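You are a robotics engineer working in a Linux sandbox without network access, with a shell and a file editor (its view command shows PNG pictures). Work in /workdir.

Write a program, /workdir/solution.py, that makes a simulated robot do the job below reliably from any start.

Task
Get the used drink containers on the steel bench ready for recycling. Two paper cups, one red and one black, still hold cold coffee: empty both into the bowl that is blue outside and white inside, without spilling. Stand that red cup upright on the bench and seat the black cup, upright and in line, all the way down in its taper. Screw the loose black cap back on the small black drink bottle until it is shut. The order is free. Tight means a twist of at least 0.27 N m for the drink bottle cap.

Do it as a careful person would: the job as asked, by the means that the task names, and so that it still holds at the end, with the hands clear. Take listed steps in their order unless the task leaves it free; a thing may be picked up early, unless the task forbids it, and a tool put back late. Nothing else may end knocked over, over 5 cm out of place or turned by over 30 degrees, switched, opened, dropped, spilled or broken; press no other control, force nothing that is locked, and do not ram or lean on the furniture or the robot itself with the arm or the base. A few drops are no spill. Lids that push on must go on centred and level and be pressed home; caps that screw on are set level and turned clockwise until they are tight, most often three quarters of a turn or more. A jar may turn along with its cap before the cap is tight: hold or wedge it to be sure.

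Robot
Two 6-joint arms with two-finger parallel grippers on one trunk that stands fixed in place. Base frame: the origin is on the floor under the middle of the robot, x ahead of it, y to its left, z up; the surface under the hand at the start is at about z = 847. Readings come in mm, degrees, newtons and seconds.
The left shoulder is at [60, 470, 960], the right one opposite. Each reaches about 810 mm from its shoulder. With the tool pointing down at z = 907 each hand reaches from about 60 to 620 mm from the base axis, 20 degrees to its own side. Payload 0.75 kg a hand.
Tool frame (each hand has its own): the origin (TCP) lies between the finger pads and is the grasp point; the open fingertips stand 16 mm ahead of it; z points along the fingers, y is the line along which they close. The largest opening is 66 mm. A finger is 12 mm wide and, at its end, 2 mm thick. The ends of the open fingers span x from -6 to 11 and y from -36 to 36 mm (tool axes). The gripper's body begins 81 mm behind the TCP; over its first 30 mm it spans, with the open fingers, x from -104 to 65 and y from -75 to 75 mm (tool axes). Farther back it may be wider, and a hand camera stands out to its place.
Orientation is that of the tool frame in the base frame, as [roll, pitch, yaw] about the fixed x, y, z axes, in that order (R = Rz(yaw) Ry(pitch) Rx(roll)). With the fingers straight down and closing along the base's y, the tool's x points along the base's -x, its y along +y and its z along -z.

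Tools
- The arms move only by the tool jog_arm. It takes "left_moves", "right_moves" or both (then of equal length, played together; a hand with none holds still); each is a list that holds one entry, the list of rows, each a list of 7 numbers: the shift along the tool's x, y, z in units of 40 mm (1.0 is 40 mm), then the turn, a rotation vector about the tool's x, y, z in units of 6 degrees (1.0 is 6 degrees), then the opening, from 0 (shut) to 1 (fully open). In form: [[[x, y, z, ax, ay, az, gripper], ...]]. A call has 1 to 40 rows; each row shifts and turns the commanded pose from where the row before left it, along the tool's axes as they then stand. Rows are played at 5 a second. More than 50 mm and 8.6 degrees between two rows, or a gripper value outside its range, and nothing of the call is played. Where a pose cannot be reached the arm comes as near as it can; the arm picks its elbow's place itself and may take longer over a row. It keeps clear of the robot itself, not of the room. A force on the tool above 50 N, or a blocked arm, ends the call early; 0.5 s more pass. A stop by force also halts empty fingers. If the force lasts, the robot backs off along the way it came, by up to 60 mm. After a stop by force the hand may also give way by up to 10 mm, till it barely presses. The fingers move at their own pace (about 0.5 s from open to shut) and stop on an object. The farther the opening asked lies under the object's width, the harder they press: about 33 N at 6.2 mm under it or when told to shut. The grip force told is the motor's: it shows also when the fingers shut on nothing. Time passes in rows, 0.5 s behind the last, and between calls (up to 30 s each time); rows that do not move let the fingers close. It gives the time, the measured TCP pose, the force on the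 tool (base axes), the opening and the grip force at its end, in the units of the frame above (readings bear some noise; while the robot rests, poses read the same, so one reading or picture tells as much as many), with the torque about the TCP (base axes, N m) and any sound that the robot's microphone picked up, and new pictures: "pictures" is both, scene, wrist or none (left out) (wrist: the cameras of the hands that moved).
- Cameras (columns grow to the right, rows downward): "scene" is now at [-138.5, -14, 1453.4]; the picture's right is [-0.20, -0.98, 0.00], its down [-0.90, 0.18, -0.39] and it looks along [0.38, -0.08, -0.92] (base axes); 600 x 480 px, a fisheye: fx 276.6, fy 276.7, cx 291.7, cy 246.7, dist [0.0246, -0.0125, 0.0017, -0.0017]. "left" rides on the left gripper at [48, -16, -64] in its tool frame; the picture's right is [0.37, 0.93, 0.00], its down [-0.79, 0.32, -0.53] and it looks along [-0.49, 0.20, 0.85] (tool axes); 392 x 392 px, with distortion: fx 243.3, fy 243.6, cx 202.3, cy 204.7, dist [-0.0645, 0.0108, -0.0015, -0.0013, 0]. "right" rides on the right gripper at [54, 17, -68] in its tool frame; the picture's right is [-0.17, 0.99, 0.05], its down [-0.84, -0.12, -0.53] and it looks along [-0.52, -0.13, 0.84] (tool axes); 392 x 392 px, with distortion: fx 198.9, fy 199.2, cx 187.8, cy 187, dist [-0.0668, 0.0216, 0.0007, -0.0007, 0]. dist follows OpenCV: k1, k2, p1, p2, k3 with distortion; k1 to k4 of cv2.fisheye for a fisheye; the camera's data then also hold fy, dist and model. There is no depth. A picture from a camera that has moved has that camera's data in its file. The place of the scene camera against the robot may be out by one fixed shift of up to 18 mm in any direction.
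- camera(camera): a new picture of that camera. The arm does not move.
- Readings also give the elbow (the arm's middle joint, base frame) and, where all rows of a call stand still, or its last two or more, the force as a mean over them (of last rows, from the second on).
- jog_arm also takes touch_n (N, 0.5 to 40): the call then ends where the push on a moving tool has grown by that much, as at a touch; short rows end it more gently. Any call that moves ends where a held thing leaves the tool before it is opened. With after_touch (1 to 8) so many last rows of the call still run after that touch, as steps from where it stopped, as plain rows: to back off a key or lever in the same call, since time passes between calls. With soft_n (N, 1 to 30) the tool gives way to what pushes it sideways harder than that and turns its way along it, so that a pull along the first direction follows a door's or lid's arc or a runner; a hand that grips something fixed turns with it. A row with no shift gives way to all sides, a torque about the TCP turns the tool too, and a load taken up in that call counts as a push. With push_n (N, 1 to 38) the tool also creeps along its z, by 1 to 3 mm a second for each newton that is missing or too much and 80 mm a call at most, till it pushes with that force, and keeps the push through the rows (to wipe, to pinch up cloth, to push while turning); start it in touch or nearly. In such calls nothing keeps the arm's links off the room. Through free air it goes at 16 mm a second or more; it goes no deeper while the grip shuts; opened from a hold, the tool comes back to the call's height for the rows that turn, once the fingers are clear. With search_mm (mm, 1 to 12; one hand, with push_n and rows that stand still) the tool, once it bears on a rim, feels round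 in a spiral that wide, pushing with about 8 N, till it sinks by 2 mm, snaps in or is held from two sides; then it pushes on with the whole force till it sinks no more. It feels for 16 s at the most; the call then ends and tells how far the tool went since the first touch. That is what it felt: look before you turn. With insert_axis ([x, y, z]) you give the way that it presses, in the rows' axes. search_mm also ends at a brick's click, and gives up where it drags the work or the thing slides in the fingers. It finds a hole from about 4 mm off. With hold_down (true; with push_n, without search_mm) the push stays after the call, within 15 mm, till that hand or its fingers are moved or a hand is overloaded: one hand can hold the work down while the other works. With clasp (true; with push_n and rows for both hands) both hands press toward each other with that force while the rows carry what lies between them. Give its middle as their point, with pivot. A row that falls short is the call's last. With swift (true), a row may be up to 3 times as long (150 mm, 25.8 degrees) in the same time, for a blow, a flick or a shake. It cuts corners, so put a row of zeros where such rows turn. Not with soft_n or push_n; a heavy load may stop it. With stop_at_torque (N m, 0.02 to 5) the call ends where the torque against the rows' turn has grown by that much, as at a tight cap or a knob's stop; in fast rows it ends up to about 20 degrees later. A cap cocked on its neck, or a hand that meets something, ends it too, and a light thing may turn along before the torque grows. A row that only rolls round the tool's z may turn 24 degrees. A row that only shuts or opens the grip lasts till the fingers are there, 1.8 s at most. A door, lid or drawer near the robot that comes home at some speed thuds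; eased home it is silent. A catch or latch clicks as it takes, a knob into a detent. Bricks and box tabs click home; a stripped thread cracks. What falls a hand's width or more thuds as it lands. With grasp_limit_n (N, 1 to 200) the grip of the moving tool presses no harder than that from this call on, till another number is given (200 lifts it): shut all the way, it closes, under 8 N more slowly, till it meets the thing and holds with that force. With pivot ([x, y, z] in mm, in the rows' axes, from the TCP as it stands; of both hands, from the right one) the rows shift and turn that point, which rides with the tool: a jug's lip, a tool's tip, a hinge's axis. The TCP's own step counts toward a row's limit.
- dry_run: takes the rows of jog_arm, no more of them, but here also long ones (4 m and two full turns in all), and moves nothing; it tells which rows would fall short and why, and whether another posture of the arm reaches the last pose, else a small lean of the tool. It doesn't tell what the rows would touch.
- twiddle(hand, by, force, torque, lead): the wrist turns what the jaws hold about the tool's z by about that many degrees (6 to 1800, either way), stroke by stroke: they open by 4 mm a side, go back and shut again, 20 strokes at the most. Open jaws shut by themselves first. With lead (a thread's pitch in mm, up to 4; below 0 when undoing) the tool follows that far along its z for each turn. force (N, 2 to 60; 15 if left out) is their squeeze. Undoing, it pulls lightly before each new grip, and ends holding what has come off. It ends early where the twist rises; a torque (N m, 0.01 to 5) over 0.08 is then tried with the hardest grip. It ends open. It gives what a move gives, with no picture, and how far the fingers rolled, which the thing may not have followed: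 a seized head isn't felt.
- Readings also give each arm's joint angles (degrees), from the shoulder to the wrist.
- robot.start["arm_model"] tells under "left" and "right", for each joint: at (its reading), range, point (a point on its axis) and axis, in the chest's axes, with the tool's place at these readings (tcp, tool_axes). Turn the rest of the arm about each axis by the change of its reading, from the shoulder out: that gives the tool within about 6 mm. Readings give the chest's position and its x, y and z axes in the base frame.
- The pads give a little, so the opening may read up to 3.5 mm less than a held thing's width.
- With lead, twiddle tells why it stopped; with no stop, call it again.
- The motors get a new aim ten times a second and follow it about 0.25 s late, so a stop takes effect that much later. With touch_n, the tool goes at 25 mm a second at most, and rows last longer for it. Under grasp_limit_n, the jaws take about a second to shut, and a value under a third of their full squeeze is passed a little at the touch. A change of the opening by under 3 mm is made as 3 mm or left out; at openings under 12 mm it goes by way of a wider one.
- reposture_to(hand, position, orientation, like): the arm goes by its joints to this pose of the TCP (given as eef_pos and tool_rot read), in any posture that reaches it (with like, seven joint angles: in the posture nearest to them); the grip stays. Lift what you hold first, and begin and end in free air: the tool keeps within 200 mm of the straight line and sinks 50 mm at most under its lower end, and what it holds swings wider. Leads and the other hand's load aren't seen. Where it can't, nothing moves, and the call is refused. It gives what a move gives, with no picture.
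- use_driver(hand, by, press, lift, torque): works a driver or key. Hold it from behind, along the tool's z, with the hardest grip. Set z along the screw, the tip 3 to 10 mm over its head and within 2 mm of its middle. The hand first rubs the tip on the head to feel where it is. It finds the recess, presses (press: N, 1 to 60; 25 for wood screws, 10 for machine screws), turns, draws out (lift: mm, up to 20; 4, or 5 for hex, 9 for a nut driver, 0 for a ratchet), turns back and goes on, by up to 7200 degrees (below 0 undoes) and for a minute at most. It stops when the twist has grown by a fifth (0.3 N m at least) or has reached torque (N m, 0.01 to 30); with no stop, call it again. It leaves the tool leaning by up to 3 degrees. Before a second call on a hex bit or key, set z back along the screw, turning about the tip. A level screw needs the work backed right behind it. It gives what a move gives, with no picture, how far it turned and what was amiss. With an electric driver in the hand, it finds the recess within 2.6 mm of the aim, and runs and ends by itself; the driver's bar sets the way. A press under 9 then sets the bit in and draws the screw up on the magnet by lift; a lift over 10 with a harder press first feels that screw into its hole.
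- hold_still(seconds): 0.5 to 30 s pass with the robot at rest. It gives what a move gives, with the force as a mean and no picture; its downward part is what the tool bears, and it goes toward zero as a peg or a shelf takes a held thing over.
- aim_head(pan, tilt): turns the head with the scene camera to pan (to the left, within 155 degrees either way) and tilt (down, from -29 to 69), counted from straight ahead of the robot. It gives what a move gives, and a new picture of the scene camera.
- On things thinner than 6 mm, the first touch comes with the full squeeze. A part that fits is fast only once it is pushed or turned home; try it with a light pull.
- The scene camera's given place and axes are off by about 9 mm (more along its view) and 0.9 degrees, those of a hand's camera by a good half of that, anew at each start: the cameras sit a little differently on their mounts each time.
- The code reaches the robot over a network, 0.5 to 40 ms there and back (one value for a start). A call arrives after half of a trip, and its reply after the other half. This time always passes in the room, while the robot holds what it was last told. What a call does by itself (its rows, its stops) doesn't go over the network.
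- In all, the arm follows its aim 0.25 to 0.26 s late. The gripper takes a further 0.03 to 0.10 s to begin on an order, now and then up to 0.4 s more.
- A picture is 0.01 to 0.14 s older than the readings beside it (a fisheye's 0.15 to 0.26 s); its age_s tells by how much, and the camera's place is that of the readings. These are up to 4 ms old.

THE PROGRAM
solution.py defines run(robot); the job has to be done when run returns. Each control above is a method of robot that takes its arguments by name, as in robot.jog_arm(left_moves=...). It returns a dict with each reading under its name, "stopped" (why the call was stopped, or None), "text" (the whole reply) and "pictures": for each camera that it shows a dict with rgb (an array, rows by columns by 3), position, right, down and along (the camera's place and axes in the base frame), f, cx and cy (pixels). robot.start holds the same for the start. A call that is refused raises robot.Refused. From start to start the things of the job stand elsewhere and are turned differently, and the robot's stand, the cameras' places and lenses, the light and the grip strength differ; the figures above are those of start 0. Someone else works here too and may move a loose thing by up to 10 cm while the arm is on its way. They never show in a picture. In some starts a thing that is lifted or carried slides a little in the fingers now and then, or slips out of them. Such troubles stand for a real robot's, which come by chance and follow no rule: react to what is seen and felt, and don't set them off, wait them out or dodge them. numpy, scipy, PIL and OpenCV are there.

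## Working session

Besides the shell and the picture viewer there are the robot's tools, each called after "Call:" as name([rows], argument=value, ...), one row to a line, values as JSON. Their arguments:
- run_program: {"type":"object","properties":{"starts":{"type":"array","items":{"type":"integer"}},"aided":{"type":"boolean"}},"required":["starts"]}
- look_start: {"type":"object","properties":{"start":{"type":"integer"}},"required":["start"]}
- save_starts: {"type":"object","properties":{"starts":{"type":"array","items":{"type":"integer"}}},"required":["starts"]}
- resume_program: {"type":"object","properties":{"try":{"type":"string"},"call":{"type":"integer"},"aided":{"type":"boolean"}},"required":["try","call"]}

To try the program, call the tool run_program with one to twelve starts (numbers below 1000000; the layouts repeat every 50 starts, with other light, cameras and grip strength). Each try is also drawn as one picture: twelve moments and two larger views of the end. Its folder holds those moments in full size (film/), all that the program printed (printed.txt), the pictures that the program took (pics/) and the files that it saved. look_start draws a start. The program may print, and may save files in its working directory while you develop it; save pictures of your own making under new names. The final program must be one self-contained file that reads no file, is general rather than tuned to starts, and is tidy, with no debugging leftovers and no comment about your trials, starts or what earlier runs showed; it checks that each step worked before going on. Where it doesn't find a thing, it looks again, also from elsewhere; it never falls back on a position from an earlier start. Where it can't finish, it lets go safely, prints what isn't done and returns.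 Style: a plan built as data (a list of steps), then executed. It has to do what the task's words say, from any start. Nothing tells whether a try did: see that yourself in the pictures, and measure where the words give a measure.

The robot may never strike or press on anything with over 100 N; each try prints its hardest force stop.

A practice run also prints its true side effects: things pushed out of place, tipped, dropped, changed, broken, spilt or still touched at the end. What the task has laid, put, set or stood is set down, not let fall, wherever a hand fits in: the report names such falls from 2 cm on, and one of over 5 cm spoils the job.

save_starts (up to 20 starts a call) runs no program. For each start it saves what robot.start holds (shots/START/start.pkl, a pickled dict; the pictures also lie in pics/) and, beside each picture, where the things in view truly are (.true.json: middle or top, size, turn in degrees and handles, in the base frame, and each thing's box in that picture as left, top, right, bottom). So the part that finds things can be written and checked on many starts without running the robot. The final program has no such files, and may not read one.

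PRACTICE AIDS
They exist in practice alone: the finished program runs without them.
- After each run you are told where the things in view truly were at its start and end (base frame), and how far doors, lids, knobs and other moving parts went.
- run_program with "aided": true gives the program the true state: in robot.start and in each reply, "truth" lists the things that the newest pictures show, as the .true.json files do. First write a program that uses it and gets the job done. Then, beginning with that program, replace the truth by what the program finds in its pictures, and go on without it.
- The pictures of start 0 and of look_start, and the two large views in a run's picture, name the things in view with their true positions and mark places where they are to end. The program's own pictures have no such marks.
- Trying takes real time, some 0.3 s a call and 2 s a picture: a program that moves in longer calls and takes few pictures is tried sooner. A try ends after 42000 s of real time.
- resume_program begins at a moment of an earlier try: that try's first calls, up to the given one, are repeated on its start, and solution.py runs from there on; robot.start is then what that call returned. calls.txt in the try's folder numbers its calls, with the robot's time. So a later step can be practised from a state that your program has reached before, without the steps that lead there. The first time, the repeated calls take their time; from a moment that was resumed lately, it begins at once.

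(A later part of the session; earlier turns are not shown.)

View /workdir/tmp/final_caps.png

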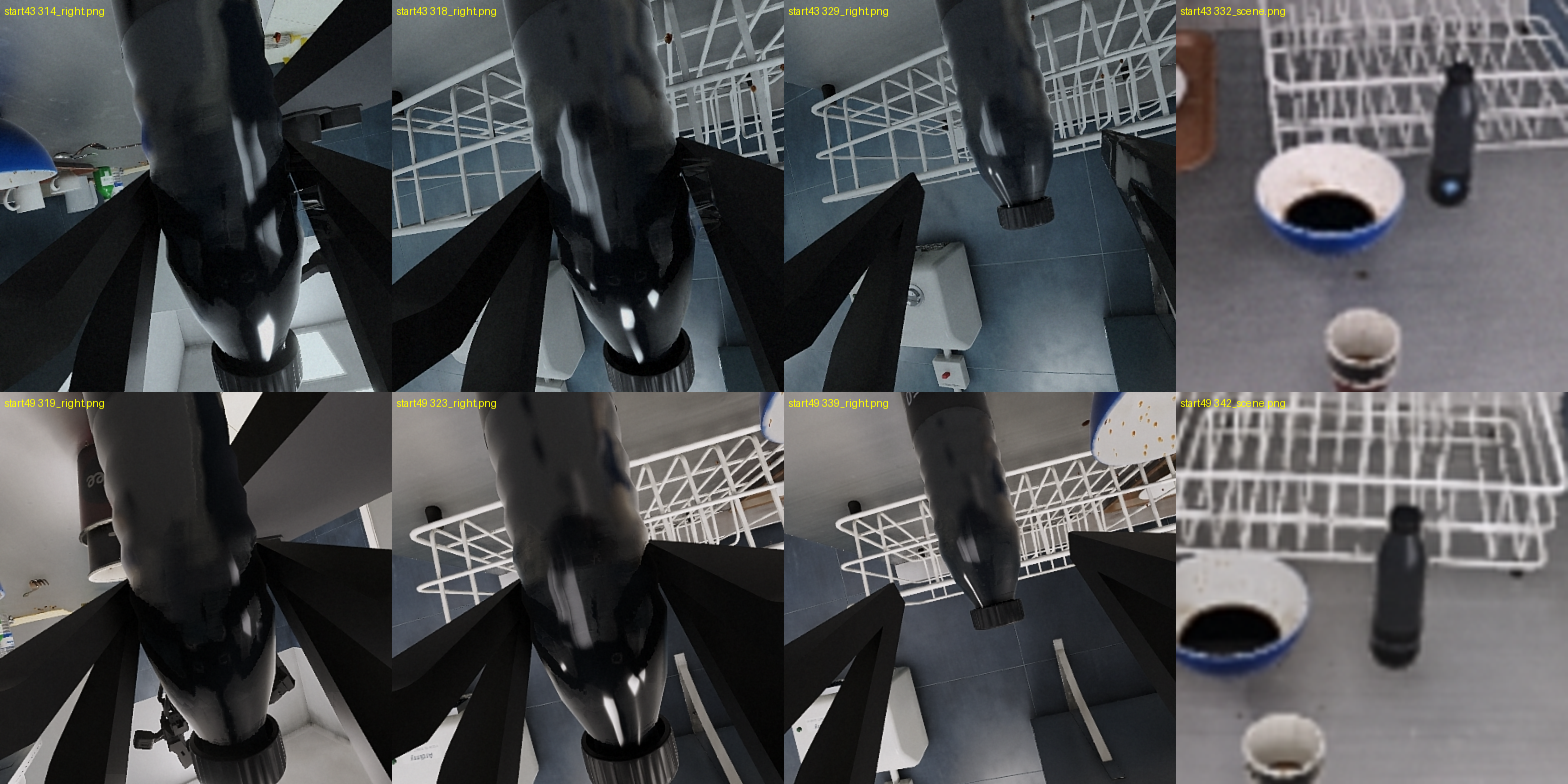

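View /workdir/tmp/final_spots.png

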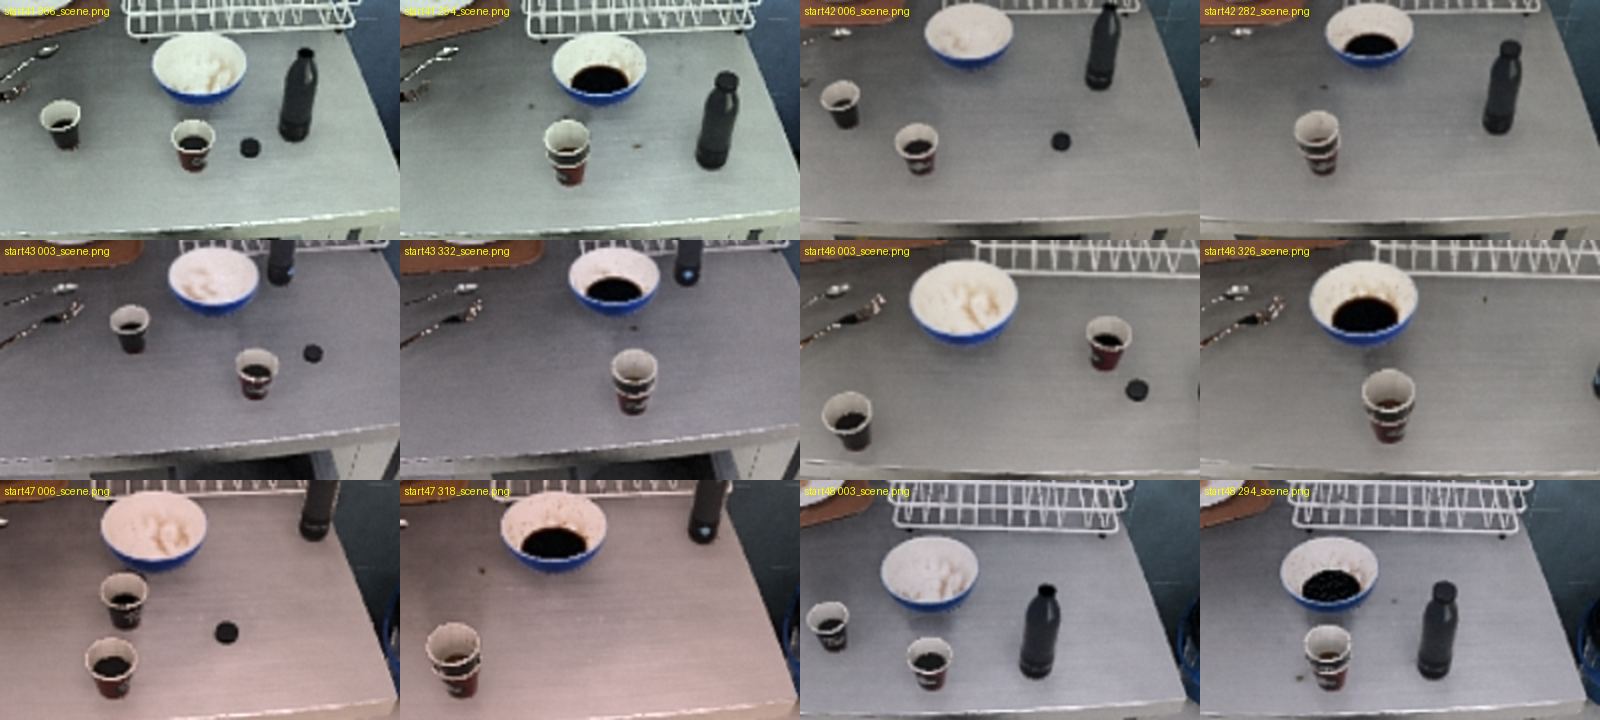

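```bash
cd /workdir && cmp solution.py runs/055_start44/solution.py && echo "solution.py is the tested file"; python3 - <<'EOF'
from PIL import Image, ImageDraw
import glob, os
N=[117,122,126,128,133,137,145,148]
o=Image.new('RGB',(4*392,2*392))
for i,n in enumerate(N):
    f=glob.glob(f'runs/055_start44/pics/{n}_*.png')[0]
    im=Image.open(f).convert('RGB')
    if 'scene' in f: im=im.crop((230,190,390,350))
    im=im.resize((392,392),Image.LANCZOS); ImageDraw.Draw(im).text((5,5),os.path.basename(f),fill=(255,255,0))
    o.paste(im,(392*(i%4),392*(i//4)))
o.save('tmp/final_44.png')
EOF
```

```text
solution.py is the tested file
```

View /workdir/tmp/final_44.png

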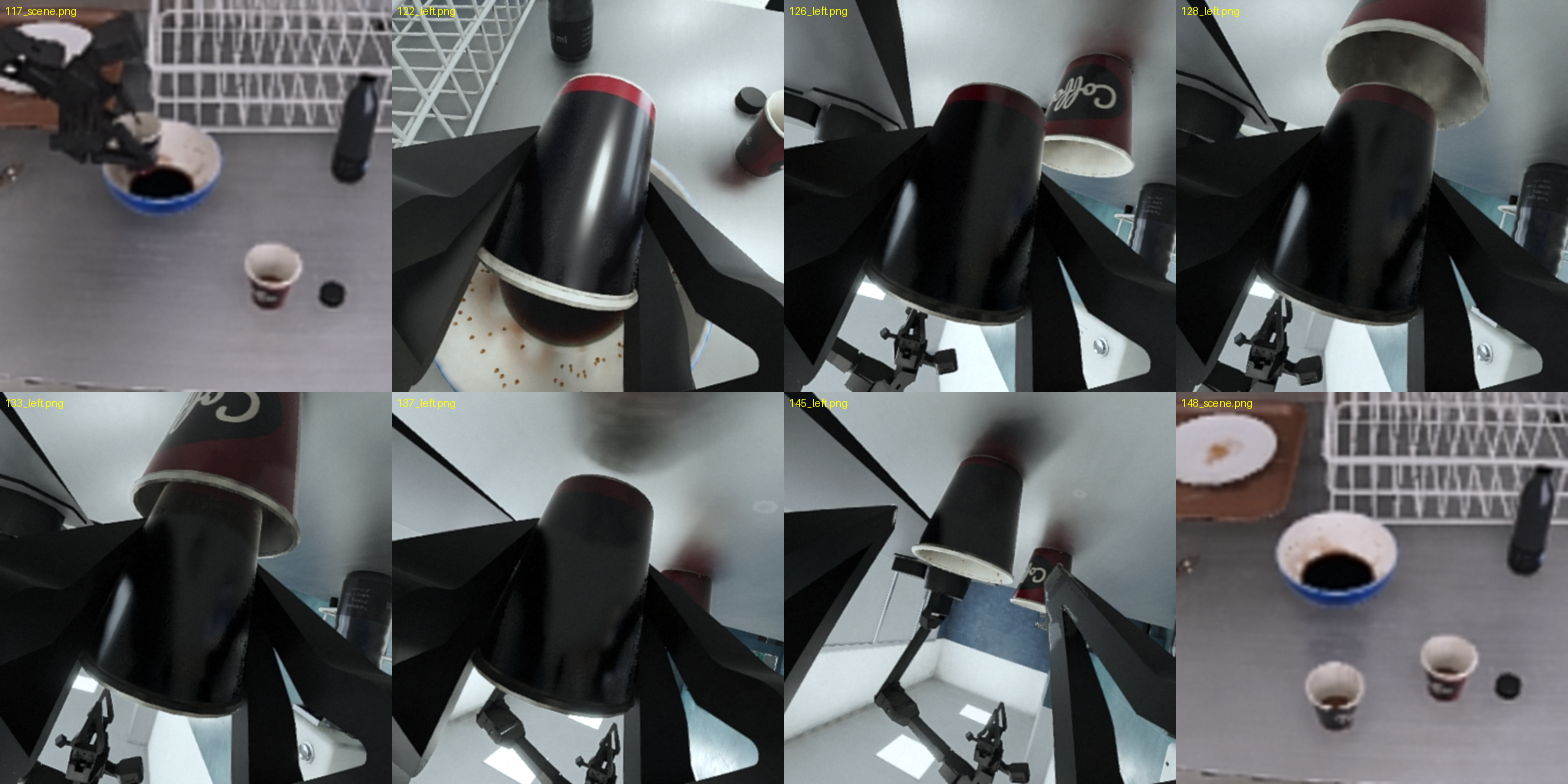

